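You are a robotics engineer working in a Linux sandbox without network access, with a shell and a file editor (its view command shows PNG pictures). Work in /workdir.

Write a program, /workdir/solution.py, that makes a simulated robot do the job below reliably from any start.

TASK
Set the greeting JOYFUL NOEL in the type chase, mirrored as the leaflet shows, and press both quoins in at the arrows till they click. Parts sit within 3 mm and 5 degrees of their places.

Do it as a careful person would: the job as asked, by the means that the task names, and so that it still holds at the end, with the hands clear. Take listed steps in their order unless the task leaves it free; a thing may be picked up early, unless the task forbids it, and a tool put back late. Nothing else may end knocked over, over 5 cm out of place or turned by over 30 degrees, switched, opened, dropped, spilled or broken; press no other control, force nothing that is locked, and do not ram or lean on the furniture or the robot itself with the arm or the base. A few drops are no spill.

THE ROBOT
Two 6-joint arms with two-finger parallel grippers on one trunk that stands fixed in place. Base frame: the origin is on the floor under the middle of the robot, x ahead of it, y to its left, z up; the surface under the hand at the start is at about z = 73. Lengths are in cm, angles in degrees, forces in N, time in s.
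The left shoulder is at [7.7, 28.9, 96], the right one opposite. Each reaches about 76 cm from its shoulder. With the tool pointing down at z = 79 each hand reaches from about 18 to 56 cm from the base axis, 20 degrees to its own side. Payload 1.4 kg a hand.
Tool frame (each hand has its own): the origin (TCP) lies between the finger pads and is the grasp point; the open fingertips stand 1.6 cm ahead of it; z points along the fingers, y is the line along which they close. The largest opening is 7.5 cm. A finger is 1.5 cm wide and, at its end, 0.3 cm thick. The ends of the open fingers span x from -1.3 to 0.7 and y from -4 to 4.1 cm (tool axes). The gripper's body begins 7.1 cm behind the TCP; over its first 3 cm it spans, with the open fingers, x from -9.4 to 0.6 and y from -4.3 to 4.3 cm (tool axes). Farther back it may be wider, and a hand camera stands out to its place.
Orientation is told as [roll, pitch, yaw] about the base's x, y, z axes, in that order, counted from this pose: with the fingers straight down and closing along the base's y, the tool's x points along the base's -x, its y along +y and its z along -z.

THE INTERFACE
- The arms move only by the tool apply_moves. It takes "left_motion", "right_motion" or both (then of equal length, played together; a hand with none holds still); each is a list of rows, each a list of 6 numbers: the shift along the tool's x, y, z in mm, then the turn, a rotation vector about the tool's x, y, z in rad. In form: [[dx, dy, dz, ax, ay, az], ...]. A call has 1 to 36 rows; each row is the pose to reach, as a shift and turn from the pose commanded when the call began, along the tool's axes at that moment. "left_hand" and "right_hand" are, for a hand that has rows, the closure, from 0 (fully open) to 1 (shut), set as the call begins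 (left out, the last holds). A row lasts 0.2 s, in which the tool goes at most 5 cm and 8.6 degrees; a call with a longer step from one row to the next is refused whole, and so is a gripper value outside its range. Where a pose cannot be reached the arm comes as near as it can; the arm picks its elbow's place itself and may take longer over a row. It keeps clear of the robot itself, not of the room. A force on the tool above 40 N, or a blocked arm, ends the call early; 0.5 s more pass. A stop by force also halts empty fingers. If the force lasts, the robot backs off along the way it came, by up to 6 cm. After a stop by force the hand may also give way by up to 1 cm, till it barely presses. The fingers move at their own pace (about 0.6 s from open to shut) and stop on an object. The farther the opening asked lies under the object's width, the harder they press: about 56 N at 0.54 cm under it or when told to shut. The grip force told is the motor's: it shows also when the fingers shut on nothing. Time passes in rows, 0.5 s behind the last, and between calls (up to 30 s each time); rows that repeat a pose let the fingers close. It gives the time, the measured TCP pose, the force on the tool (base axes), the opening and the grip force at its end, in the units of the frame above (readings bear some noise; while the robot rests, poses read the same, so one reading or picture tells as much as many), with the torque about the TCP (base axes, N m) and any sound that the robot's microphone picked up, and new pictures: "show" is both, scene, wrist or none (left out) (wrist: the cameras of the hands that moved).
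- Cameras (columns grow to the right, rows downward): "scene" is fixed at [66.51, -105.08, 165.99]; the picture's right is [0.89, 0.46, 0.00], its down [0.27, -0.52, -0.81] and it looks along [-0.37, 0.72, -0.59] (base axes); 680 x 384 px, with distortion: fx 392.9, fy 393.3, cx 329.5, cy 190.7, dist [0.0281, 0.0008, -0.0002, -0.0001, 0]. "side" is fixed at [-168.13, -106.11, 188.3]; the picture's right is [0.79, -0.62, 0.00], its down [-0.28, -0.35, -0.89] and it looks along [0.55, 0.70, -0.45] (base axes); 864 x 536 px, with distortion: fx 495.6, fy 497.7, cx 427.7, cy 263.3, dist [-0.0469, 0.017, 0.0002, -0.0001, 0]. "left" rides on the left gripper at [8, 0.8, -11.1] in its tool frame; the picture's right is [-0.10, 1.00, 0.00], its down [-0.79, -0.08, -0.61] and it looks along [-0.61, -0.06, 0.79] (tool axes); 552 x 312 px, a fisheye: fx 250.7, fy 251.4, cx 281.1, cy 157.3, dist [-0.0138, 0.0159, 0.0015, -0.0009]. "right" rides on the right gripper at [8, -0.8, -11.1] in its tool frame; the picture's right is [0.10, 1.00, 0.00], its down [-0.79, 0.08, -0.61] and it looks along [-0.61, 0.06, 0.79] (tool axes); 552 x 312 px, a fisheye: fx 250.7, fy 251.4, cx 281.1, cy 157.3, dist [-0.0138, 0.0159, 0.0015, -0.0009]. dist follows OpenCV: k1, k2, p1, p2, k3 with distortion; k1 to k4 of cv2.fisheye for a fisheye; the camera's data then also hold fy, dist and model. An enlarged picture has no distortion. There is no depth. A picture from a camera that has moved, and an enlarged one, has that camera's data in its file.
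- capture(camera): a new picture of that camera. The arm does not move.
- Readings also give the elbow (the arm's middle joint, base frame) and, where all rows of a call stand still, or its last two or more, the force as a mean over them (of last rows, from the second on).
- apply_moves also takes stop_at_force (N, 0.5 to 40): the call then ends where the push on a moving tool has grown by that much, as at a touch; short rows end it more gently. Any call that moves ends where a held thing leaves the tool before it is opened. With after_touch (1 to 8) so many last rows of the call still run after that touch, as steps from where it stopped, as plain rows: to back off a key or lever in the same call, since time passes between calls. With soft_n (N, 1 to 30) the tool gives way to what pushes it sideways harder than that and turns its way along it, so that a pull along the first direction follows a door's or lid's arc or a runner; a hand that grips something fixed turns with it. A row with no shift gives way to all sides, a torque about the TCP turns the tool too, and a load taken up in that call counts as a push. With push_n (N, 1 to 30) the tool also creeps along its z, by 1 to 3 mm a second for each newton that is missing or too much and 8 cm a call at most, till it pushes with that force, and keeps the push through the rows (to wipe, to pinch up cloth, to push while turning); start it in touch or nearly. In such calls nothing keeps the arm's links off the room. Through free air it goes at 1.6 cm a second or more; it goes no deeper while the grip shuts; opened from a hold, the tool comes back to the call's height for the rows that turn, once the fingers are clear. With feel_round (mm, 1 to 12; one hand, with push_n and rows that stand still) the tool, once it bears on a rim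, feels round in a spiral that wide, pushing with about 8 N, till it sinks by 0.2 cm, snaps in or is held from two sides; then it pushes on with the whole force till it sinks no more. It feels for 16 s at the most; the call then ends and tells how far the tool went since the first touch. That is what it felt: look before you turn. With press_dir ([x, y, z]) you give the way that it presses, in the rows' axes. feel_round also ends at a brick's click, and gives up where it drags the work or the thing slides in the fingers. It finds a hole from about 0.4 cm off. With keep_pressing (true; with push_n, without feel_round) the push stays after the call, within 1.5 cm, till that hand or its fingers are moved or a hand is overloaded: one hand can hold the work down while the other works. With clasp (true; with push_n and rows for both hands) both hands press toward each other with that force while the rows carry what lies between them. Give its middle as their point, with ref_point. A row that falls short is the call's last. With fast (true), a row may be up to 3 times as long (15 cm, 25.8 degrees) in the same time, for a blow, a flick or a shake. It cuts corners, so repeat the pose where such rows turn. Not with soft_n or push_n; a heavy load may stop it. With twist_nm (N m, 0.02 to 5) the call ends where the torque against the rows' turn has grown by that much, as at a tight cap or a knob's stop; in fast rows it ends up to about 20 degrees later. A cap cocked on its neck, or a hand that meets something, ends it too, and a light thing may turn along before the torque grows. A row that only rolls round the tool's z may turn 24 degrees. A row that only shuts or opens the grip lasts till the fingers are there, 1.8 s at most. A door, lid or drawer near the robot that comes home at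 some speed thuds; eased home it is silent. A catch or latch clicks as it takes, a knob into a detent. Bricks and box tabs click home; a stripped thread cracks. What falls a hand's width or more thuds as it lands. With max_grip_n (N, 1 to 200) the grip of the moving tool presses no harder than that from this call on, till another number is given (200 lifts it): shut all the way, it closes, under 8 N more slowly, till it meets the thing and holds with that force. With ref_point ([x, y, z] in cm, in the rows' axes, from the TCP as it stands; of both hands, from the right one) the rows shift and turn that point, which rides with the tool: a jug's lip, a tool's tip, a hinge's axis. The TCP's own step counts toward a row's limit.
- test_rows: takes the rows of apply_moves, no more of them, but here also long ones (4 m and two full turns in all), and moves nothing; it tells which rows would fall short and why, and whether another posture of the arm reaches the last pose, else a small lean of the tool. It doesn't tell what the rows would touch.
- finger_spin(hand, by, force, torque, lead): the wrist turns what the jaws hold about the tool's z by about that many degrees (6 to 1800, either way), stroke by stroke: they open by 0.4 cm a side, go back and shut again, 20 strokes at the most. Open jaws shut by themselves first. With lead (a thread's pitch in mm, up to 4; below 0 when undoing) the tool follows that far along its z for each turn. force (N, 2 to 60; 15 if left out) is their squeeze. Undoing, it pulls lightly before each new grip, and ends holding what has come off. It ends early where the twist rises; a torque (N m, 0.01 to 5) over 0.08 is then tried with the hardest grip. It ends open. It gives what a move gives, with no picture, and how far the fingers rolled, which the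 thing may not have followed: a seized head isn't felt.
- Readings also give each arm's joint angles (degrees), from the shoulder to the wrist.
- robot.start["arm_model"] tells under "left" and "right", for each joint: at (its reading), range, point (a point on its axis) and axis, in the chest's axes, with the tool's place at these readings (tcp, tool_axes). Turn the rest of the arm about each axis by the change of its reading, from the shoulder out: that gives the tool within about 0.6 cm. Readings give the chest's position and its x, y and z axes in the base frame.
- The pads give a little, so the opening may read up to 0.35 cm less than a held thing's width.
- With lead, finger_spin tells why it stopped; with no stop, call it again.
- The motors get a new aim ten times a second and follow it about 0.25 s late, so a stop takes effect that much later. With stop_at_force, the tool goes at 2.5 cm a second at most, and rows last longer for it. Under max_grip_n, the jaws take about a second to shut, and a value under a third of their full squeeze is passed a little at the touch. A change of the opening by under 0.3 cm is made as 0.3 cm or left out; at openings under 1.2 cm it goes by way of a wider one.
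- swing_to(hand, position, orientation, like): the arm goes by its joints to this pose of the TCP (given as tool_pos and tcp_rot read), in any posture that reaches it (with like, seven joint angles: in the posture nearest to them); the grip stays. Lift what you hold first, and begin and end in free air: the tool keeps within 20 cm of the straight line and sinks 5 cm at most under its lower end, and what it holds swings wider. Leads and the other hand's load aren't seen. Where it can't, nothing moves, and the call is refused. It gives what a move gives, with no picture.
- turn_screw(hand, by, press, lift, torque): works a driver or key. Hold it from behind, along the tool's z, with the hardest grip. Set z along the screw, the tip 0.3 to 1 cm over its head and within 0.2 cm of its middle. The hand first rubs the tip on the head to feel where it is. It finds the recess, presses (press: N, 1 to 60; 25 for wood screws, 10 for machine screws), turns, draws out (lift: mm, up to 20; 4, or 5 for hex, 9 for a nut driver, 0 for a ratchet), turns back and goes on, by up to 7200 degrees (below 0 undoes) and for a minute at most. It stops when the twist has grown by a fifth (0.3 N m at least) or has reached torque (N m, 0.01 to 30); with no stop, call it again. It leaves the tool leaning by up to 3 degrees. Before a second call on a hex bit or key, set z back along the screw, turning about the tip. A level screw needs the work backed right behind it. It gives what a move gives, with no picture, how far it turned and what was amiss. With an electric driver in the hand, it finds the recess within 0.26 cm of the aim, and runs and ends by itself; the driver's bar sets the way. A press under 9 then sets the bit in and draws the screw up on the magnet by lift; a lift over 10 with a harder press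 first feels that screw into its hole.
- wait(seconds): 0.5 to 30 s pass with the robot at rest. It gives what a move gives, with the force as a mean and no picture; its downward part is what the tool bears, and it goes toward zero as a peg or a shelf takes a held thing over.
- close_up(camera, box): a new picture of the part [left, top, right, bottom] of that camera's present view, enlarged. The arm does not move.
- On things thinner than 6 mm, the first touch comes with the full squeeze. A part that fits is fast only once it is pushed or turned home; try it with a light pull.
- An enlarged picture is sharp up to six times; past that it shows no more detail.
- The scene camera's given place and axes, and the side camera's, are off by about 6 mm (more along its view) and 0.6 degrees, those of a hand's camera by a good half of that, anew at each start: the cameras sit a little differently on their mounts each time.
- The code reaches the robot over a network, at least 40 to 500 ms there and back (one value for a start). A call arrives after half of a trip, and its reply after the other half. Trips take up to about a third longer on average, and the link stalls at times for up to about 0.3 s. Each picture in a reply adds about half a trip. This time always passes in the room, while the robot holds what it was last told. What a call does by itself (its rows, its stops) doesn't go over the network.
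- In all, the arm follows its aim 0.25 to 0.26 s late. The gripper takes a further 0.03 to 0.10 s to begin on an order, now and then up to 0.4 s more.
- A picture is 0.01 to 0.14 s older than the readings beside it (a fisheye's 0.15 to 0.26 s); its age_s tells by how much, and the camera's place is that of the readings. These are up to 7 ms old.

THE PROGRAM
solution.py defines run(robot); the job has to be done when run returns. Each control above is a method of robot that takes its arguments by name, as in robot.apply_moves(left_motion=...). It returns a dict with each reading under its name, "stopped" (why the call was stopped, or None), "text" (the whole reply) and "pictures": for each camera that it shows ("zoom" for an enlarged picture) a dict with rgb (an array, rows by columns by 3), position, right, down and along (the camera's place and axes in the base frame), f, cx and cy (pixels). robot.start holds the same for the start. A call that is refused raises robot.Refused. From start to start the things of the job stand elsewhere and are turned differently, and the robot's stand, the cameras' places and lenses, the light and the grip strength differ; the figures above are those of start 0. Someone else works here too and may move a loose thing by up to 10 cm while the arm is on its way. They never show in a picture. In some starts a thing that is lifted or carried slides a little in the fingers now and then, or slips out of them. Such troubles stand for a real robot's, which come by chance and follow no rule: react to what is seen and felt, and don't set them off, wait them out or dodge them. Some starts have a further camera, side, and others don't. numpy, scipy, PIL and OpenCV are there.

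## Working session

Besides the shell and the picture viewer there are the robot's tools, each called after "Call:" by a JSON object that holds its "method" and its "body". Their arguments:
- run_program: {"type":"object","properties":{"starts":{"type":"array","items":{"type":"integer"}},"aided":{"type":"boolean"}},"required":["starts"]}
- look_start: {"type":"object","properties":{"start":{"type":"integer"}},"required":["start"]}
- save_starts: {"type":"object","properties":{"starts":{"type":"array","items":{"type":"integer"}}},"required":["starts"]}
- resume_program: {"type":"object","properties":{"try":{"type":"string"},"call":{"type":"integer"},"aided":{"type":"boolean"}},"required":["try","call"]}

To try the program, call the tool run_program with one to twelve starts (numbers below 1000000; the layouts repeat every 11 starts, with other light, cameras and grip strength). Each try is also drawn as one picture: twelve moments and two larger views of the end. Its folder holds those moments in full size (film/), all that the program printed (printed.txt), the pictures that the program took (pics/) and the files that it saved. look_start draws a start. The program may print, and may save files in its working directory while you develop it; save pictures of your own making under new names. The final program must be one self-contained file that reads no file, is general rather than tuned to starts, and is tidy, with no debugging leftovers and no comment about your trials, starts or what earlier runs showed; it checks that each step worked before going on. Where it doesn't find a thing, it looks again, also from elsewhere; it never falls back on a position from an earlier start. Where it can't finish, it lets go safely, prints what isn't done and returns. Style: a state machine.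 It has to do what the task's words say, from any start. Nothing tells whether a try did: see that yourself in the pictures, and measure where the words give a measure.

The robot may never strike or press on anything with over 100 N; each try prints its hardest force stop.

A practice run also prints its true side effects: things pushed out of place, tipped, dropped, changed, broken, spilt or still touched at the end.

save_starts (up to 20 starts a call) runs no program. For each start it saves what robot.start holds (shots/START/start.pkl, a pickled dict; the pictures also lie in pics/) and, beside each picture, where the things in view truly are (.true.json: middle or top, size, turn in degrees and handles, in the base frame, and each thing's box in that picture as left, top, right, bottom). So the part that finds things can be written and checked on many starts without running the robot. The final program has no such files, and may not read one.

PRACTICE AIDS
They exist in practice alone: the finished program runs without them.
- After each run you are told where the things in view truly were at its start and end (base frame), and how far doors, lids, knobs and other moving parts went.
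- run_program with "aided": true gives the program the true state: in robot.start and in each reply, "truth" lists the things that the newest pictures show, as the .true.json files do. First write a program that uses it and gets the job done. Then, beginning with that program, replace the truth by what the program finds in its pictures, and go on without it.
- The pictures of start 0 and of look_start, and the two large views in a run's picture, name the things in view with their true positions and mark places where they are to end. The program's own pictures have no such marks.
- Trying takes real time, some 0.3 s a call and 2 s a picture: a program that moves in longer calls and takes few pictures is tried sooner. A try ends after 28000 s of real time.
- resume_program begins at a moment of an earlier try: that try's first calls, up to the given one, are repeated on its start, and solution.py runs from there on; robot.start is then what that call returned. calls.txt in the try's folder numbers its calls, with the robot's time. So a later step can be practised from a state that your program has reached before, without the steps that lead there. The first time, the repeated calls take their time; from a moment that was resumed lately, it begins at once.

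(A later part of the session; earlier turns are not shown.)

```bash
cd /workdir; cat src/g_job.py
```

```text
# ------------------------------------------------------------------------------------- the job

FIRST_GUESS = shift(55, 0, 74)
PARKED = np.array([55, 15, 85, 65, 0, 0]) * DEG
SET_DOUBT = (0.05, 1, 0.5, 0.1, 0.1, 0.03)
PRESS_FORCES = (12, 19, 26, 33, 38)
MOST_PICKS, MOST_POKES = 12, 5
HOPS = ((0, 0, 0), (-0.22, 0, 0), (0.22, 0, 0), (0, 0.25, 1), (0, -0.25, -1), (-0.45, 0, 0), (0.45, 0, 0))

# Where to look for parts on the left of the bench: x, y, bearing and slant of the line of sight.
SURVEY = [(-13, 6, 0, 32), (-12, 26, 10, 32), (-8, 33, -80, 32), (6, 28, -20, 32), (10, 14, -30, 32),
          (-12, 18, -70, 32)]
SEARCH = [(x, y, bearing, 48) for bearing in (0, -80, 80, 180) for x in (-17, -4, 9, -28)
          for y in (0, 14, 28, 42)]


class Eyes:
    """Moves the arms from view to view, one at a time, and keeps the bench's record."""

    def __init__(self, robot):
        self.bench, self.active = Bench(), None
        self.arms = [Arm(robot, name, FIRST_GUESS) for name in ("left", "right")]

    def travel(self, arm, goal, opening=None, load=None):
        if self.active not in (arm, None):
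            self.park(self.active)
        self.active, arm.droop = arm, 0.5 * arm.droop
        width = max(arm.opening, opening or 0)
        arm.move(route(arm, goal, self.bench.obstacles(arm), width, load), opening=opening, pause=2)

    def park(self, arm):
        self.travel(arm, PARKED * (arm.side, 1, 1, 1, 1, 1))
        self.active = None

    def find_fingers(self, arm):
        for swing in (25, 0, 45, -20):
            self.travel(arm, np.array([swing * arm.side, 12, 122, 62, 0, 0]) * DEG, MAX_OPENING)
            view = View(arm.picture(arm.box_around(TIP, 88)), arm.read_mount, [])
            mount = locate_camera(view, arm.opening)
            if mount is not None:
                arm.mount = mount
                return True
        return False

    def find_chase(self, arm):
        for x, y in ((0, 0), (0, 12), (0, -12), (-12, 0), (-12, 20), (-12, -20), (8, 20), (8, -20)):
            goal = viewpoint(arm, np.array([x, y, 0]), self.bench.obstacles(arm), reach=34)[1]
            if goal is not None:
                self.travel(arm, goal)
                view = arm.look()
                chase = search_chase(view)
                if chase:
                    arm.learn(view, chase)
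                    return True
        return False

    def calibrate(self, arm):
        views = []
        for _ in range(9):
            qs, sights = viewpoints(arm, np.zeros(3), self.bench.obstacles(arm))
            qs = qs[(np.linalg.norm(sights, axis=1) > 20) & (unit(sights)[:, Z] < -0.6)]
            known = np.array([sight.q for sight in arm.model.sights] + [q for q, _ in views])
            novelty = np.linalg.norm((qs[:, None] - known) * (1, 1, 1, 1, 1, 0.5), axis=2).min(1)
            self.travel(arm, qs[np.abs(novelty - 0.5 * len(arm.model.sights)).argmin()], MAX_OPENING)
            view = arm.look()
            self.sight_chase(arm, view)
            views.append((arm.q, view))
            if len(arm.model.sights) >= 6:
                break
        for q, view in views:
            view.eye = arm.model.pose(q) @ arm.mount
            self.bench.update(view)
        return len(arm.model.sights) >= 4

    def sight_chase(self, arm, view, in_hand=()):
        """Lets the arm learn from the chase where enough of it shows; then the fit is returned."""
        bodies = self.bench.bodies() + list(in_hand)
        fits = [fit_chase(view, np.eye(4), bodies)]
        if fits[0].score < 0.75 and fits[0].in_view > 0.25:
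            fits += [fit_chase(view, shift(0, y, 0), bodies) for y in (-0.7, 0.7)]
        if fits[0].score < 0.7 and fits[0].in_view > 0.4:
            fits.append(catch_chase(view, np.eye(4), bodies, 4 * DEG))
        chase = max(fits, key=lambda fit: fit.score)
        if chase.score > (0.55 if len(arm.model.sights) < 6 else 0.45) and chase.in_view > 0.25:
            eye = inv(chase.pose) @ view.eye
            arm.learn(view, chase)
            return eye

    def look_at(self, target, bearings, slant, reach, half=None):
        """A view of the target by the arm that has the best one; None if neither has any."""
        choices = [(*viewpoint(arm, target, self.bench.obstacles(arm), bearings, slant, reach), arm)
                   for arm in self.arms]
        _, goal, arm = min(choices, key=lambda choice: choice[0] + 1.5 * (choice[2] is not self.active))
        if goal is None:
            return None
        self.travel(arm, goal, MAX_OPENING)
        view = arm.look(arm.box_around(carry(inv(arm.tcp), target), half) if half else WIDE_BOX)
        self.sight_chase(arm, view)
        return view

    def scan(self, x, y, bearing, slant):
        view = self.look_at(np.array([x, y, 0.0]), [bearing * DEG], slant * DEG, 27)
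        if view:
            self.bench.update(view)


class Job(Eyes):
    """The state machine. Each state is a method that returns the next one."""

    def __init__(self, robot):
        super().__init__(robot)
        self.planner = Planner(self.arms, self.bench)
        self.slot = self.part = self.pick = self.hold = self.drop = None
        self.picks = self.pokes = self.setbacks = 0
        self.pressed = False
        self.places, self.clicks = [], 0

    def run(self):
        state = self.get_ready
        while state:
            try:
                state = state()
            except Interrupted:
                state = self.recover

    def get_ready(self):
        for arm in self.arms:
            arm.anchor(1.0)
            self.park(arm)
        for arm in list(self.arms):
            if self.find_fingers(arm) and self.find_chase(arm) and self.calibrate(arm):
                continue
            self.park(arm)
            self.arms.remove(arm)
        return self.survey if self.arms else self.finish

    def survey(self):
        for side in (-1, 1):
            for x, y, bearing, slant in SURVEY:
                self.scan(x, y * side, bearing * side, slant)
        self.plan_search()
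        return self.search

    def plan_search(self, near=None):
        self.places = [(x, y * side, bearing * side, slant) for x, y, bearing, slant in SEARCH
                       for side in (1, -1) if y or side > 0]
        if near is not None:
            self.places.sort(key=lambda place: np.hypot(*(near[:2] - place[:2])))
            self.places[:0] = [(*near[:2], bearing, slant)
                               for bearing, slant in ((0, 20), (80, 45), (-80, 45), (0, 50), (180, 45))]

    def search(self):
        """Looks from place after place till every part is accounted for."""
        while self.bench.missing() and self.places:
            self.scan(*self.places.pop(0))
        return self.choose

    def choose(self):
        slot = next((slot for slot in FORME if not self.bench.in_slot(slot)), None)
        if slot is None:
            return self.finish
        if slot is not self.slot:
            self.slot, self.picks, self.clicks = slot, 0, sum(arm.clicks for arm in self.arms)
        parts = self.bench.loose(slot.shape)
        if not parts or self.picks >= MOST_PICKS:
            return self.finish
        self.planner.aim(slot)
        self.pick = min(map(self.planner.best_pick, parts), key=lambda pick: pick.cost + pick.part.failures)
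        self.part = self.pick.part
        if not self.part.inspected and (self.part.shape is QUOIN or self.part.certainty < 0.6
                                        or self.pick.arm is None):
            return self.inspect
        return self.take if self.pick.arm else self.finish

    def inspect(self):
        """Takes a close look at the chosen part: at its letter, or along the quoin at its taper."""
        part, before = self.part, self.part.certainty
        way = part.pose[:3, Y] if part.shape is QUOIN else -part.pose[:3, Z]
        bearing = np.arctan2(way[Y], way[X])
        bearings = [bearing, bearing + np.pi] if part.shape is QUOIN else [bearing] if way[Z] > -0.7 else None
        view = self.look_at(part.pose[:3, 3], bearings, (40 if bearings else 20) * DEG, 21,
                            120 if part.shape is RULE else 70)
        part.inspected = True
        if view:
            part.certainty = 0.13
            self.bench.update(view)
        if part in self.bench.parts and part.certainty > 0.13 or not view:
            return self.choose
        return self.lost

    def lost(self):
        self.bench.remove(self.part)
        self.plan_search(self.part.pose[:3, 3])
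        self.picks += 1
        return self.search

    def take(self):
        arm, part, shape = self.pick.arm, self.part, self.part.shape
        expected = levelled(shape, part.pose)
        self.picks, self.setbacks = self.picks + 1, 0
        self.travel(arm, arm.model.joints(above(expected @ self.pick.grip)), MAX_OPENING)
        view = arm.look(arm.box_around(carry(inv(arm.tcp), part.pose[:3, 3]), 140 if shape is RULE else 100))
        fit = track(view, shape, expected, self.bench.bodies(part) + BARS)
        self.bench.update(view)
        if fit.score < GOOD_FIT or part not in self.bench.parts:
            return self.inspect
        part.pose = fit.pose
        tcp = levelled(shape, fit.pose, False) @ self.pick.grip
        if not self.planner.still_good(self.pick, tcp):
            return self.choose
        arm.settle(above(tcp, 2.5), 0.35, self.pick.opening)
        arm.settle(tcp)
        arm.grip(0)
        self.hold = self.pick.hold @ shift((inv(tcp) @ arm.tcp)[:3, 3] * (1, 0, 1))
        if not self.holding():
            part.failures += 1
            arm.shunned.append(arm.q)
            self.let_go(self.pick.opening)
            return self.inspect
        self.bench.remove(part)
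        arm.slide(shift(0, 0, HOVER) @ arm.tcp, pace=1.5)
        return self.carry

    def holding(self):
        return self.hold is not None and -0.45 < self.active.opening - grip_width(self.part.shape, self.hold) < 0.3

    def let_go(self, opening):
        arm, self.hold = self.active, None
        arm.grip(opening)
        arm.slide(above(arm.tcp), pace=1.5)

    def carry(self):
        """Brings the part over the place where it is to go, and sees how it sits in the fingers."""
        arm, shape = self.active, self.part.shape
        for _ in range(3):
            self.drop = self.planner.best_drop(arm, self.hold, self.setbacks < 2)
            if self.drop.pose is None or self.setbacks > 6:
                return self.finish
            load = carry(inv(self.hold), shape_points(shape))
            tcp = shift(0, 0, 3.3 - lowest_point(shape, self.drop.pose)) @ self.drop.pose @ self.hold
            self.travel(arm, arm.model.joints(tcp), load=load)
            if not self.holding():
                return self.recover
            before = self.hold
            self.see_hold()
            if self.drop.into_slot:
                view = arm.look(arm.box_around(load.mean(0), 120))
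                self.sight_chase(arm, view, [Body(shape.hull, arm.tcp @ inv(self.hold))])
            length, angle = distance(before, self.hold)
            if length < 0.5 and angle < 6 * DEG:
                break
        return self.insert if self.drop.into_slot else self.put_down

    def see_hold(self):
        arm, shape, seat = self.active, self.part.shape, inv(self.hold)
        view = arm.look(arm.box_around(seat[:3, 3], 120 if shape is RULE else 64))
        view.eye = arm.mount
        fit = fit_held(view, shape, seat)
        if fit.score > 1:
            self.hold = inv(fit.pose)

    def put_down(self):
        arm, part = self.active, self.part
        tcp = self.drop.pose @ self.hold
        arm.settle(shift(0, 0, 1.0) @ tcp, 0.3)
        arm.slide(shift(0, 0, -0.4) @ tcp, pace=0.6)
        arm.move([arm.q])
        part.pose, part.certainty = levelled(part.shape, arm.tcp @ inv(self.hold), True, 15 * DEG), 0.6
        self.bench.parts.append(part)
        self.let_go(min(grip_width(part.shape, self.hold) + 1.5, MAX_OPENING))
        return self.choose

    def insert(self):
        """Lowers the part into its channel, trying a little to the side where it doesn't sink."""
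        arm, part, shape, goal = self.active, self.part, self.part.shape, self.drop.pose
        sunk = max(CHASE_TOP - 0.55, lowest_point(shape, goal) + 0.25)
        for x, y, yaw in HOPS:
            over, *down = self.planner.way_in(arm, self.hold, shift(x, y, 0) @ goal @ turn(Z, yaw * DEG))
            arm.settle(over, 0.2)
            arm.slide(*down, pace=0.4)
            if carry(arm.tcp @ inv(self.hold), -UP * shape.half)[Z] < sunk:
                break
            arm.slide(shift(0, 0, 0.8) @ arm.tcp)
        else:
            arm.slide(shift(0, 0, 1.5) @ arm.tcp)
            self.setbacks += 1
            return self.carry
        arm.move([arm.q])
        part.pose, part.slot = shift(0, goal[Y, 3] - self.slot.pose[Y, 3], 0) @ self.slot.pose, self.slot
        self.pokes, self.pressed = 0, False
        self.bench.parts.append(part)
        self.let_go(grip_width(shape, self.hold) + RELEASE)
        return self.nudge if shape.name in LETTERS else self.check

    def nudge(self):
        """Pushes the newest block along its row against its neighbour, with shut fingertips."""
        part, self.pokes = self.part, self.pokes + 1
        side = part.pose[Y, 3] - part.shape.half[X]
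        point = np.array([self.slot.pose[X, 3], side - 0.75, CHASE_TOP + 0.2])
        _, arm, tcp = self.planner.best_poke(part, point, (0, 2, 0))
        if arm is None:
            return self.finish
        self.travel(arm, arm.model.joints(above(tcp, 2.5)), 0)
        arm.settle(tcp)
        home = shift(0, 0.4 + self.slot.pose[Y, 3] - part.pose[Y, 3], 0) @ tcp
        pushing = arm.pushing(arm.model.joints(home), (0, 1.0 + 0.5 * self.pokes, 0)) + arm.droop
        arm.send(arm.aims_along(arm.line(home), 0.4) + [pushing] * 2)
        arm.slide(shift(0, -0.6, 0) @ home, shift(0, -0.6, 3) @ home)
        part.pose = self.slot.pose
        return self.check

    def press(self):
        """Presses on the middle of the part's top: a quoin harder and harder till it clicks."""
        part, self.pokes, self.pressed = self.part, self.pokes + 1, True
        forces = PRESS_FORCES if part.shape is QUOIN else (6,)
        top = carry(part.pose, UP * (part.shape.hull.middle + part.shape.hull.half))
        top[Y] += (0, -0.2, 0.2)[(self.pokes - 1) % 3]
        _, arm, tcp = self.planner.best_poke(part, top, (0, 0, -max(forces)))
        if arm is None:
            return self.finish
        self.travel(arm, arm.model.joints(above(tcp, 2.5)), 0)
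        arm.settle(above(tcp, 0.6), 0.2)
        arm.slide(above(tcp, -0.4), pace=0.4)
        touch = arm.q
        for force in forces:
            aim = arm.pushing(touch, (0, 0, -force)) + arm.droop
            arm.send(list(np.linspace(arm.aim, aim, 6)[1:]) + [aim])
            if self.locked():
                break
        arm.send(list(np.linspace(arm.aim, arm.q + arm.droop, 6)[1:]))
        arm.slide(above(arm.tcp, 3))
        return self.check

    def measure(self, view, part):
        """The pose of a part in the chase, whose walls fix its x; None if it doesn't show there."""
        fit = track(view, part.shape, part.pose, self.bench.bodies(part) + BARS, SET_DOUBT)
        ray = fit.pose[:3, 3] - view.eye[:3, 3]
        along = (part.slot.pose[X, 3] - fit.pose[X, 3]) / max(ray[X], 5)
        return shift(along * ray) @ fit.pose if fit.score > 0.3 else None

    def check(self):
        """Measures the newest part against its place, from the near side so that its height shows."""
        part, slot, shape = self.part, self.slot, self.part.shape
        if self.locked():
            part.pose = slot.pose
            return self.choose
        for bearing in (0, 25, -25):
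            view = self.look_at(slot.pose[:3, 3] * (0.8, 0.7, 1), [bearing * DEG], 45 * DEG, 24, 100)
            pose = view and self.measure(view, part)
            if pose is not None:
                break
        else:
            return self.reject
        part.pose, (_, short, proud), lean = pose, (pose - slot.pose)[:3, 3] * (1, -1, 1), lean_of(pose)
        self.note_check(pose)
        if self.pokes >= MOST_POKES:
            return self.reject
        if shape is QUOIN:
            return self.press if proud < 0.9 and lean < 15 * DEG else self.reject
        if proud > 0.25 or lean > 5 * DEG:
            return self.reject if self.pressed else self.press
        if short > 0.15 and shape is not RULE:
            return self.nudge
        part.pose = slot.pose
        return self.choose

    def reject(self):
        """Counts the newest part as loose again, so that it is taken out and set anew."""
        self.part.slot = None
        return self.inspect

    def locked(self):
        """Whether the newest part is a quoin that has clicked."""
        return self.slot.shape is QUOIN and sum(arm.clicks for arm in self.arms) > self.clicks

    def note_check(self, pose):
        pass

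    def recover(self):
        """Gets clear after a motion was cut short or a part left the fingers."""
        arm = self.active
        self.picks += not self.holding()
        self.setbacks += 1
        if self.hold is not None and not self.holding():
            self.part.pose, self.hold = arm.tcp @ inv(self.hold), None
            return self.lost
        if self.picks + self.setbacks > 2 * MOST_PICKS:
            return self.finish
        arm.shunned.append(arm.q)
        arm.move([raised(arm, arm.q, 3)], pace=1.5)
        if self.holding():
            return self.carry
        return self.check if self.part and self.part.slot else self.choose

    def finish(self):
        arm = self.active
        with contextlib.suppress(Interrupted):
            if self.holding():
                self.lower()
                self.let_go(min(arm.opening + 1, MAX_OPENING))
        with contextlib.suppress(Interrupted):
            if arm:
                self.park(arm)
        undone = [slot.shape.name for slot in FORME if not self.bench.in_slot(slot)]
        print("Not set: " + ", ".join(undone) if undone else "The forme is set and locked.")

    def lower(self):
        """Brings the held part straight down to whatever lies under it."""
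        arm = self.active
        tcps = shift(np.outer(np.arange(0, 30, 0.2), -UP)) @ arm.tcp
        load = carry(inv(self.hold), shape_points(self.part.shape))
        free = clearance(tcps, arm.opening, self.bench.obstacles(arm), load) > 0
        arm.slide(tcps[np.argmin(free & (joint_room(arm.model.joints(tcps)) > 0))])


def run(robot):
    Job(robot).run()
```

```bash
cd /workdir; cat src/e_bench.py src/f_plan.py
```

```text
# ----------------------------------------------------------------------------------- the bench

BARS = [Body(solid, np.eye(4)) for solid in CHASE.solids]
FIXTURES = BARS + [Body(solid, np.eye(4)) for solid in [TABLE, SLAB, CHASE_BED] + CLEATS]
FIXTURES.append(Body(LEAFLET, LEAFLET_POSE))
ROBOT_BASE = cuboid((-25, BODY_FRONT - 2), (-75, 75), (-18, -9))


class Part:
    def __init__(self, shape, pose, certainty):
        self.shape, self.pose, self.certainty = shape, pose, certainty
        self.slot, self.inspected, self.failures = None, False, 0

    def gap(self, point):
        return gaps(np.array([point]), [Body(self.shape.hull, self.pose)])[0]


class Bench:
    """The parts that have been seen and are not in a hand."""

    def __init__(self):
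        self.parts = []

    def loose(self, shape=None):
        return [part for part in self.parts if part.slot is None and shape in (None, part.shape)]

    def in_slot(self, slot):
        return next((part for part in self.parts if part.slot is slot), None)

    def missing(self):
        return Counter(slot.shape for slot in FORME) - Counter(part.shape for part in self.parts)

    def remove(self, part):
        self.parts = [other for other in self.parts if other is not part]

    def bodies(self, without=None):
        return [Body(part.shape.hull, part.pose) for part in self.parts if part is not without]

    def obstacles(self, arm, without=None):
        return FIXTURES + [Body(ROBOT_BASE, arm.model.root())] + self.bodies(without)

    def update(self, view):
        """Follows the loose parts that should show in the view, and enters new ones."""
        known, fits = [part for part in self.parts if part.slot], []
        for part in self.loose():
            others = self.bodies(part) + BARS
            if exposure(view, part.shape, part.pose, others) > 0.85 and scale_at(view, part.pose) > 10:
                fit = track(view, part.shape, part.pose, others)
                if fit.score > GOOD_FIT:
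                    fits.append(fit)
                elif fit.score < 0.15:
                    part.certainty *= 0.3
                if fit.score > 0.8 and (part.shape.printed or part.inspected):
                    known.append(part)
        self.parts = [part for part in self.parts if part.slot or part.certainty > 0.12]
        for fit in fits + find_parts(view, lambda point: all(part.gap(point) > 0.8 for part in known)):
            self.note(view, fit)

    def note(self, view, fit):
        """Enters a fit unless a surer one has shown a part in its place."""
        new = Part(fit.shape, fit.pose, credit(fit) * fit.in_view * min(scale_at(view, fit.pose) / 25, 1.5) ** 0.5)
        rivals = [old for old in self.parts if min(old.gap(new.pose[:3, 3]), new.gap(old.pose[:3, 3])) < 0.4]
        if all(old.slot is None and old.certainty < new.certainty for old in rivals):
            same = [old for old in rivals if old.shape is new.shape]
            if same:
                same[0].pose, same[0].certainty, new = new.pose, new.certainty, same[0]
            self.parts = [old for old in self.parts if old not in rivals] + [new]


def gaps(points, bodies):
    """The distance from each point to the nearest body's box, below zero inside it."""
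    least = np.full(points.shape[:-1], 20.0)
    if not least.size:
        return least
    flat = points.reshape(-1, 3)
    low, high = flat.min(0) - 6, flat.max(0) + 6
    for solid, pose in bodies:
        corners = carry(pose, solid.corners)
        if (corners.max(0) > low).all() and (corners.min(0) < high).all():
            beyond = np.abs((flat - carry(pose, solid.middle)) @ pose[:3, :3]) - solid.half
            gap = np.linalg.norm(np.maximum(beyond, 0), axis=1) + np.minimum(beyond.max(1), 0)
            least = np.minimum(least, gap.reshape(least.shape))
    return least


def hand_points(opening):
    """Points on the hand, in the TCP's frame, and the room that each needs round it."""
    points = list(HAND_BULK)
    for z in (1.6, 1.0, 0.3, -0.5, -1.5, -3.1, -4.6):
        front, thick = (np.interp(-z, -FINGER[:, 0], FINGER[:, k]) for k in (1, 2))
        room = 0.1 + 0.05 * (TIP[Z] - z)
        for x in np.linspace(FINGER_BACK, front, 3 if z > 0 else 5):
            points += [((x, side * (opening / 2 + y), z), room) for side in (1, -1) for y in (0, thick)]
    return tuple(map(np.array, zip(*points)))


def shape_points(shape):
    return grid(*[np.linspace(-h, h, 2 + int(h)) for h in shape.half])


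def clearance(tcps, opening, bodies, load=None):
    """The room left round the hand, and round the points that it carries, at each TCP pose."""
    points, room = hand_points(opening)
    if load is not None:
        points, room = np.r_[points, load], np.r_[room, np.zeros(len(load))]
    return (gaps(carry(tcps, points), bodies) - room).min(-1)


def raised(arm, q, height):
    """The joint angles with the hand that much higher, and nearer where its reach needs that."""
    tcp = forward(q)
    inward = -unit(tcp[:3, 3] * (1, 1, 0))
    qs = inverse(shift(UP * height + np.arange(0, 13, 2)[:, None] * inward) @ tcp)
    return np.clip(qs[np.argmax(joint_room(qs) > 0)], JOINT_LOW, JOINT_HIGH)


def route(arm, goal, bodies, opening, load=None):
    """Waypoints from where the arm is to the goal's joint angles that keep clear of the bodies."""
    def room(waypoints):
        qs = np.concatenate([np.linspace(a, b, 2 + int(np.abs(b - a).max() / (2.5 * DEG)))
                             for a, b in zip([arm.q] + waypoints, waypoints)])
        return clearance(arm.model.pose(qs), opening, bodies, load).min()

    need = min(1.2, clearance(arm.model.pose(np.array([arm.q, goal])), opening, bodies, load).min() - 0.1)
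    routes = [[goal]]
    for height in (2, 5, 9, 14):
        ends = [raised(arm, q, height) for q in (arm.q, goal)]
        middle = (ends[0] + ends[1]) / 2
        routes += [[raised(arm, (arm.q + goal) / 2, height), goal], ends + [goal],
                   [ends[0], raised(arm, middle, height), ends[1], goal]]
    return next((r for r in routes if room(r) > need), None) or max(routes, key=room)


def viewpoints(arm, target, bodies):
    """Joint angles from which the camera faces the target, each with its line of sight."""
    yaw, pitch, reach = grid(np.arange(0, 360, 15) * DEG, np.arange(-35, 56, 10) * DEG,
                             (18, 21, 24, 28, 32)).T
    attitude, ray = tool_attitude(yaw, pitch), np.array([-np.sin(15 * DEG), 0, np.cos(15 * DEG)])
    sights = carry(attitude, ray) * reach[:, None]
    tcps = shift(target - sights - carry(attitude, arm.mount[:3, 3])) @ attitude
    qs = arm.model.joints(tcps)
    good = (joint_room(qs) > 0) & (unit(sights)[:, Z] < -0.4)
    good[good] = clearance(tcps[good], MAX_OPENING, bodies) > 1.5
    good &= carry(tcps, TIP)[:, Z] > 5
    return qs[good], sights[good]


def viewpoint(arm, target, bodies, bearings=None, slant=25 * DEG, reach=27):
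    """The cost and joint angles of the viewpoint nearest to a view of one of these bearings, that
    slant and that reach."""
    qs, sights = viewpoints(arm, target, bodies)
    if not len(qs):
        return np.inf, None
    if bearings is None:
        off = np.arccos(-unit(sights)[:, Z]) - slant
    else:
        wanted = carry(turn(Z, bearings) @ turn(Y, -slant), -UP)
        off = np.arccos(np.clip(unit(sights) @ wanted.T, -1, 1)).min(1)
    costs = (off / (15 * DEG)) ** 2 + ((np.linalg.norm(sights, axis=1) - reach) / 5) ** 2
    costs += 0.4 * np.abs(qs - arm.q).max(1)
    return costs.min(), qs[costs.argmin()]

# ------------------------------------------------------------------------------------ planning

HOVER = 4.5
FINGER_GAP = 0.87        # left between a block and its neighbour for the finger that sets it
RELEASE = 0.5            # how much wider than a part the fingers open in the chase
PITCH_STEP = 5 * DEG
RESTS = np.array([UPRIGHT, *ON_SIDES])
SPOTS = grid((-21.5, -26), np.arange(-28, 29, 8), (TABLE_TOP,))
Pick = namedtuple("Pick", "cost arm part grip hold opening")
Drop = namedtuple("Drop", "cost pose into_slot")


def penalty(room, ample, weight):
    """A cost that grows as the room falls under what is ample, and forbids where there is none."""
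    return np.where(room < 0, np.inf, weight * np.maximum(1 - room / ample, 0))


def reach_cost(arm, tcps, slack=0.0):
    qs = arm.model.joints(np.stack([tcps, shift(0, 0, HOVER) @ tcps]), rounds=2)
    shunned = sum(np.abs(qs[0] - q).max(-1) < 12 * DEG for q in arm.shunned)
    return penalty(joint_room(qs).min(0) + slack, 12 * DEG, 0.3) + 0.6 * shunned


def cheapest(costs, extra, batch=100):
    """The least cost and its index, where the extra cost is worked out only as far as needed."""
    order, best = np.argsort(costs, axis=None), (np.inf, None)
    for first in range(0, min(np.isfinite(costs).sum(), 60 * batch), batch):
        index = np.unravel_index(order[first:first + batch], costs.shape)
        if costs[index][0] >= best[0]:
            break
        total = costs[index] + extra(index)
        if total.min() < best[0]:
            best = total.min(), tuple(i[total.argmin()] for i in index)
    return best


def grip_width(shape, grip):
    return 2 * shape.hull.half[np.abs(grip[..., :3, Y]).argmax(-1)]


def tilt_costs(shape):
    """The steps of pitch by which a part may be let go askew, to fall flat, and their costs."""
    return {k: 0.25 * abs(k) for k in ((-1, 0, 1) if shape is QUOIN else (0,) if shape is RULE else range(-2, 3))}


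class Grips:
    """The ways to hold a shape, indexed by closing direction, pitch and place of the fingertips,
    and the poses in which it can be set down on the table, indexed by face, spot and direction."""

    def __init__(self, shape, arms):
        closings = turn(Z, np.array((90, 270) if shape is RULE else (0, 90, 180, 270)) * DEG)
        closings = np.r_[closings, shift(shape.hull.middle) @ turn(X, np.array((90, -90)) * DEG)]
        attitudes = closings[:, None] @ tool_attitude(0, np.arange(-np.pi, np.pi, PITCH_STEP))
        along, aside, depth = grid((0, -2.5, 2.5, -5, 5) if shape is RULE else (0,),
                                   (0,) if shape is RULE else (0.2, 0.7, -0.3),
                                   (0.6, 0.3, 0.0, -0.3, -0.6)).T
        self.poses = (shift(np.outer(along, (0, 1, 0))) @ attitudes[:, :, None]
                      @ shift(np.c_[aside, 0 * depth, depth] - TIP))
        self.widths = grip_width(shape, attitudes[:, 0])
        self.costs = np.array([self.hold_cost(shape, p, w) for p, w in zip(self.poses, self.widths)])
        rests = shift(-np.outer(lowest_point(shape, RESTS), UP)) @ RESTS
        self.rests = (shift(SPOTS)[:, None] @ turn(Z, np.arange(0, 360, 15) * DEG) @ rests[:, None, None])
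        self.rests = self.rests.reshape(len(rests), -1, 4, 4)
        self.ground = np.array([[self.ground_cost(rest @ p, w) for p, w in zip(self.poses, self.widths)]
                                for rest in rests])
        self.reach = np.array([self.reach_table(arm, attitudes @ shift(-TIP)) for arm in arms])

    @staticmethod
    def hold_cost(shape, poses, width):
        """Small pads, long levers and a finger on the printing face make a hold dear."""
        cell, on_face = 0.15, shape.printed and abs(poses[0, 0, Z, Y]) > 0.5
        solid = shape.hull if on_face else shape.solids[0]
        pad = grid(np.arange(FINGER_BACK - cell / 2, -3, -cell), (0,), np.arange(TIP[Z] - cell / 2, -1, -cell))
        pad = pad[pad[:, X] > np.interp(-pad[:, Z], -FINGER[:, 0], FINGER[:, 1])]
        pads = [carry(poses, pad + (0, side * (width / 2 - 0.02), 0)) for side in (1, -1)]
        touching = np.all([(p @ solid.normals.T < solid.offsets).all(-1) for p in pads], 0)
        middle = (np.mean(pads, 0) * touching[..., None]).sum(-2) / np.maximum(touching.sum(-1), 1)[..., None]
        bulk = gaps(carry(poses, np.array([p for p, _ in HAND_BULK])), [Body(shape.hull, np.eye(4))])
        return (penalty(touching.sum(-1) * cell ** 2 - 0.7, 1.6, 0.8) + penalty(bulk.min(-1) - 0.7, 1, 0)
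                + 0.1 * np.linalg.norm(middle, axis=-1) + 1.0 * on_face)

    @staticmethod
    def ground_cost(tcps, width):
        points, room = hand_points(width + 1.5)
        return penalty((carry(tcps, points)[..., Z] - room).min(-1) - 0.05, 0.4, 0.4)

    def reach_table(self, arm, attitudes):
        table = np.full(self.rests.shape[:2] + attitudes.shape[:2], np.inf)
        corners = np.array([(9.1, 0, -10.3), (-9.4, -4.5, -7.1), (-9.4, 4.5, -7.1), (-4.4, 0, -22)])
        for face, rests in enumerate(self.rests):
            usable = np.isfinite(self.ground[face]).any(-1)
            tcps = rests[:, None] @ attitudes[usable]
            room = gaps(carry(tcps, corners), [Body(SLAB, np.eye(4))])
            table[face][:, usable] = reach_cost(arm, tcps) + penalty(room.min(-1) - 1, 2, 0.2)
        return table


class Planner:
    """Finds the cheapest chain of picks, with stops on the table between, that ends in a slot.
    A pick costs 1; tight joints, little room and weak holds cost extra."""

    def __init__(self, arms, bench):
        self.arms, self.bench, self.tables = arms, bench, {}
        self.slot = self.grips = self.rest_values = self.hold_values = None

    def slot_poses(self):
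        """The poses in which the part may be let go in the chase, and their costs."""
        shape, pose = self.slot.shape, self.slot.pose
        gap = FINGER_GAP if shape.name in LETTERS else 0.0
        heights = np.array((0.5, 0.75, 1.0, 1.2) if shape is QUOIN else (0.0, 0.25, 0.5))
        spins = turn(Z, np.array((0, np.pi) if shape.two_way else (0,)))
        poses = shift(np.outer(heights, UP) - (0, gap, 0))[:, None] @ pose @ spins
        return poses.reshape(-1, 4, 4), np.repeat(0.5 * (heights - heights[0]), len(spins))

    def slot_costs(self, arm, grips, slack=0.0):
        """For each grip the cost of setting the part in the chase in each of the slot's poses."""
        poses, costs = self.slot_poses()
        tcps = poses @ grips[:, None]
        steep = np.arccos(-tcps[..., Z, Z].clip(-1, 1))
        costs = costs + reach_cost(arm, tcps, 15 * DEG * slack) + np.maximum(steep - 30 * DEG, 0)
        widths = np.broadcast_to(grip_width(self.slot.shape, grips)[:, None], costs.shape)
        for width in np.unique(widths):
            some = np.isfinite(costs) & (widths == width)
            room = clearance(tcps[some], width + RELEASE, self.bench.obstacles(arm))
            costs[some] += penalty(room + slack, 0.15 + slack, 0.2)
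        return costs

    def aim(self, slot, part=None):
        """Works out what is still to pay from each hold, and from each pose on the table."""
        self.slot, solid = slot, slot.shape.solids[0]
        if solid not in self.tables:
            self.tables[solid] = Grips(slot.shape, self.arms)
        grips = self.grips = self.tables[solid]
        direct = np.full((len(self.arms),) + grips.costs.shape, np.inf)
        for costs, arm in zip(direct, self.arms):
            some = np.isfinite(grips.costs) & (grips.poses[..., Z, Z] < -0.4)
            costs[some] = self.slot_costs(arm, grips.poses[some]).min(-1)
        spine = np.outer(np.linspace(-1, 1, 5), (0, slot.shape.half[Y], 0))
        others = [Body(SLAB, shift(3, 0, 0))] + self.bench.bodies(part)
        crowded = penalty(gaps(carry(grips.rests, spine), others).min(-1) - 5.5, 5, 0.4)
        self.hold_values = direct
        for _ in range(3):
            picks = (grips.ground + grips.costs + self.hold_values[:, None]).min(-1)
            self.rest_values = 1 + crowded + (grips.reach + picks[:, :, None]).min((0, 3, 4))
            drops = (grips.reach + self.rest_values[..., None, None]).min(2)
            drops = (drops[..., None] + grips.ground).min(1)
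            self.hold_values = np.min([direct] + [np.roll(drops, k, 2) + cost
                                                  for k, cost in tilt_costs(slot.shape).items()], 0)

    def best_pick(self, part):
        """The best pick of a part. The fingers may meet it askew, and turn it square as they shut."""
        grips, best = self.grips, Pick(np.inf, None, part, None, None, None)
        rolls, yaws = grid((0, -10, 10, -20, 20), (0, -12, 12, -24, 24)).T * DEG
        pose = levelled(part.shape, part.pose)
        for arm, values in zip(self.arms, self.hold_values):
            some = np.isfinite(values + grips.costs) & ((pose @ grips.poses)[..., Z, Z] < -0.1)
            if not some.any():
                continue
            holds = grips.poses[some]
            tcps = (pose @ holds)[:, None]
            pivots = shift(carry(tcps, TIP))
            level = np.cross(tcps[..., :3, Y], UP)
            skews = Rotation.from_rotvec((unit(level) * rolls[:, None] + UP * yaws[:, None]).reshape(-1, 3))
            tcps = pivots @ frame(skews.as_matrix()).reshape(-1, len(rolls), 4, 4) @ inv(pivots) @ tcps
            costs = 1 + (values + grips.costs)[some][:, None] + 6 * np.abs(rolls) + 3 * np.abs(yaws)
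            costs += reach_cost(arm, tcps)
            widths = grip_width(part.shape, holds)

            def room_costs(index):
                return self.opening_costs(arm, part, pose, tcps[index], widths[index[0]])

            cost, index = cheapest(costs, lambda index: room_costs(index)[0].min(0))
            if cost < best.cost:
                room, openings = room_costs(tuple(np.array(index)[:, None]))
                best = Pick(cost, arm, part, inv(pose) @ tcps[index], holds[index[0]],
                            openings[room.argmin(), 0])
        return best

    def still_good(self, pick, tcp):
        """Whether a pick can be made at this TCP pose, now that its part has been seen closely."""
        room = clearance(tcp, pick.opening, self.bench.obstacles(pick.arm, pick.part))
        return room > -0.25 and joint_room(pick.arm.model.joints(tcp)) > -2 * DEG

    def opening_costs(self, arm, part, pose, tcps, widths):
        """For a few openings, the cost of the room round the fingers as they come down."""
        openings = np.minimum(widths + np.array([1.2, 2.2, 3.4])[:, None], MAX_OPENING)
        costs = np.zeros(openings.shape)
        way = shift(approach(tcps) * np.array([0, 1.5])[:, None, None]) @ tcps
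        for opening in np.unique(openings):
            some, which = np.nonzero(openings == opening)
            around = clearance(way[:, which], opening, self.bench.obstacles(arm, part)).min(0)
            astride = clearance(way[:, which], opening, [Body(part.shape.hull, pose)]).min(0)
            costs[some, which] = penalty(around, 0.45, 0.5) + penalty(astride - 0.2, 0.65, 0.3)
        return costs, openings

    def best_drop(self, arm, hold, into_slot=True):
        """Where to put the part that the arm holds with this TCP pose in the part's frame: in
        its slot, else on a face that suits the next pick, else anyhow."""
        shape, costs = self.slot.shape, self.slot_costs(arm, hold[None], slack=0.15)[0]
        if into_slot and np.isfinite(costs.min()):
            return Drop(costs.min(), self.slot_poses()[0][costs.argmin()], True)
        steps, extra = zip(*tilt_costs(shape).items())
        tilts = frame(Rotation.from_rotvec(np.outer(steps, hold[:3, Y]) * PITCH_STEP).as_matrix())
        drop = self.table_drop(arm, hold, self.grips.rests[:, :, None] @ tilts,
                               np.minimum(self.rest_values, 12)[..., None] + extra)
        if drop.pose is None:
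            attitudes = tool_attitude(*grid(np.arange(0, 360, 30), np.arange(-30, 51, 5)).T * DEG) @ inv(hold)
            poses = shift(SPOTS)[:, None] @ frame(attitudes[:, :3, :3])
            drop = self.table_drop(arm, hold, poses, 5 * lean_of(poses) - poses[..., Z, Z], 1.5)
        return drop

    def table_drop(self, arm, hold, poses, costs, most_fall=0.0):
        shape = self.slot.shape
        poses = shift((TABLE_TOP - lowest_point(shape, poses))[..., None] * UP) @ poses
        fall = np.clip(TABLE_TOP + 0.8 - carry(poses @ hold, TIP)[..., Z], 0, most_fall)
        poses = shift(fall[..., None] * UP) @ poses
        opening, bodies = grip_width(shape, hold) + 1.5, self.bench.obstacles(arm)

        def room_costs(index):
            around = gaps(carry(poses[index], shape_points(shape)), self.bench.bodies()).min(-1)
            hand = clearance(poses[index] @ hold, opening, bodies)
            return penalty(hand + 0.25, 0.65, 0.6) + penalty(around - 1, 1, 0.2)

        cost, index = cheapest(costs + fall + reach_cost(arm, poses @ hold, 2 * DEG), room_costs)
        return Drop(cost, None if index is None else poses[index], False)

    def way_in(self, arm, hold, goal):
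        """TCP poses that lead the held part from over its channel to just past the goal. Its place
        is least sure along the camera's line of sight, so where the channel has a wall that way,
        one lower edge is dipped in first and slid up to the wall, and the part is righted there."""
        shape, tcp = self.slot.shape, goal @ hold
        on_rim = shift(0, 0, CHASE_TOP - lowest_point(shape, goal)) @ goal
        sight = np.cross(tcp[:3, Y].round(), UP)
        ways = sorted((sight, -sight), key=lambda way: -way @ tcp[:3, Z])
        for way in ways if shape is RULE or shape is not QUOIN and sight[X] else ():
            half = np.abs(way @ goal[:3, :3]) @ shape.half
            edge = shift(on_rim[:3, 3] + half * way - shape.half * UP)
            tilt = from_step(np.r_[0, 0, 0, np.cross(UP, way) * (0.3 / half + 1.5 * DEG)])
            steps = np.outer((-0.55, -0.55, 0.45, 0.45, 0.15), way) + np.outer((0.45, -0.5, -0.5, -0.5, -0.35), UP)
            tcps = shift(steps) @ np.array([edge @ tilt @ inv(edge) @ on_rim] * 3 + [on_rim, goal]) @ hold
            room = clearance(tcps[:3], grip_width(shape, hold), self.bench.obstacles(arm))
            if room.min() > -0.1 and joint_room(arm.model.joints(tcps)).min() > -2 * DEG:
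                return tcps
        return shift(np.outer((0.45, -0.35), UP)) @ np.array([on_rim, goal]) @ hold

    def best_poke(self, part, point, force):
        """The arm and TCP pose with which shut fingertips best stand at the point, beside or on
        a part, and push with that force."""
        yaw, pitch = grid((0, 180), np.arange(-30, 51, 5)).T * DEG
        attitudes = tool_attitude(yaw, pitch)
        corners = carry(attitudes, [(FINGER_BACK, 0, TIP[Z]), (FINGER[0, 1], 0, TIP[Z])])
        lowest = corners.mean(1) + np.clip(pitch / (20 * DEG), -1, 1)[:, None] * (corners[:, 0] - corners[:, 1]) / 2
        lowest[:, Z] = corners[..., Z].min(1)
        tcps, choices = shift(point - lowest) @ attitudes, []
        for arm in self.arms:
            costs = reach_cost(arm, tcps) + penalty(clearance(tcps, 0, self.bench.obstacles(arm, part)) + 0.2, 0.3, 0.5)
            for k in np.flatnonzero(np.isfinite(costs)):
                q = arm.model.joints(tcps[k])
                aim = arm.pushing(q, force)
                cost = costs[k] + 2 * np.abs(aim - q).max() + 0.15 * np.abs(q - arm.q).max() + 0.5 * abs(pitch[k])
                choices.append((cost + penalty(joint_room(aim), DEG, 0), arm, tcps[k]))
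        return min(choices, key=lambda choice: choice[0], default=(np.inf, None, None))


def above(tcp, height=HOVER):
    return shift(approach(tcp) * height) @ tcp


def approach(tcps):
    """The way, square to the closing direction and as upright as may be, by which a hand leaves."""
    closing = tcps[..., :3, Y]
    return unit(UP - closing * closing[..., Z:])


def levelled(shape, pose, ground=True, limit=5 * DEG):
    """A measured pose, made level if it nearly is, and then set on the ground."""
    if lean_of(pose) < limit * (0.4 if shape is RULE else 1):
        axis = pose[:3, np.abs(pose[Z, :3]).argmax()]
        normal = np.cross(axis * np.sign(axis[Z]), UP)
        pose = frame(Rotation.from_rotvec(unit(normal) * lean_of(pose)).as_matrix() @ pose[:3, :3], pose[:3, 3])
    points = carry(pose, shape_points(shape))
    sunk = (ground_height(points) - points[:, Z]).max()
    return shift(0, 0, sunk if ground and abs(sunk) < 0.6 and lean_of(pose) < DEG else 0) @ pose
```

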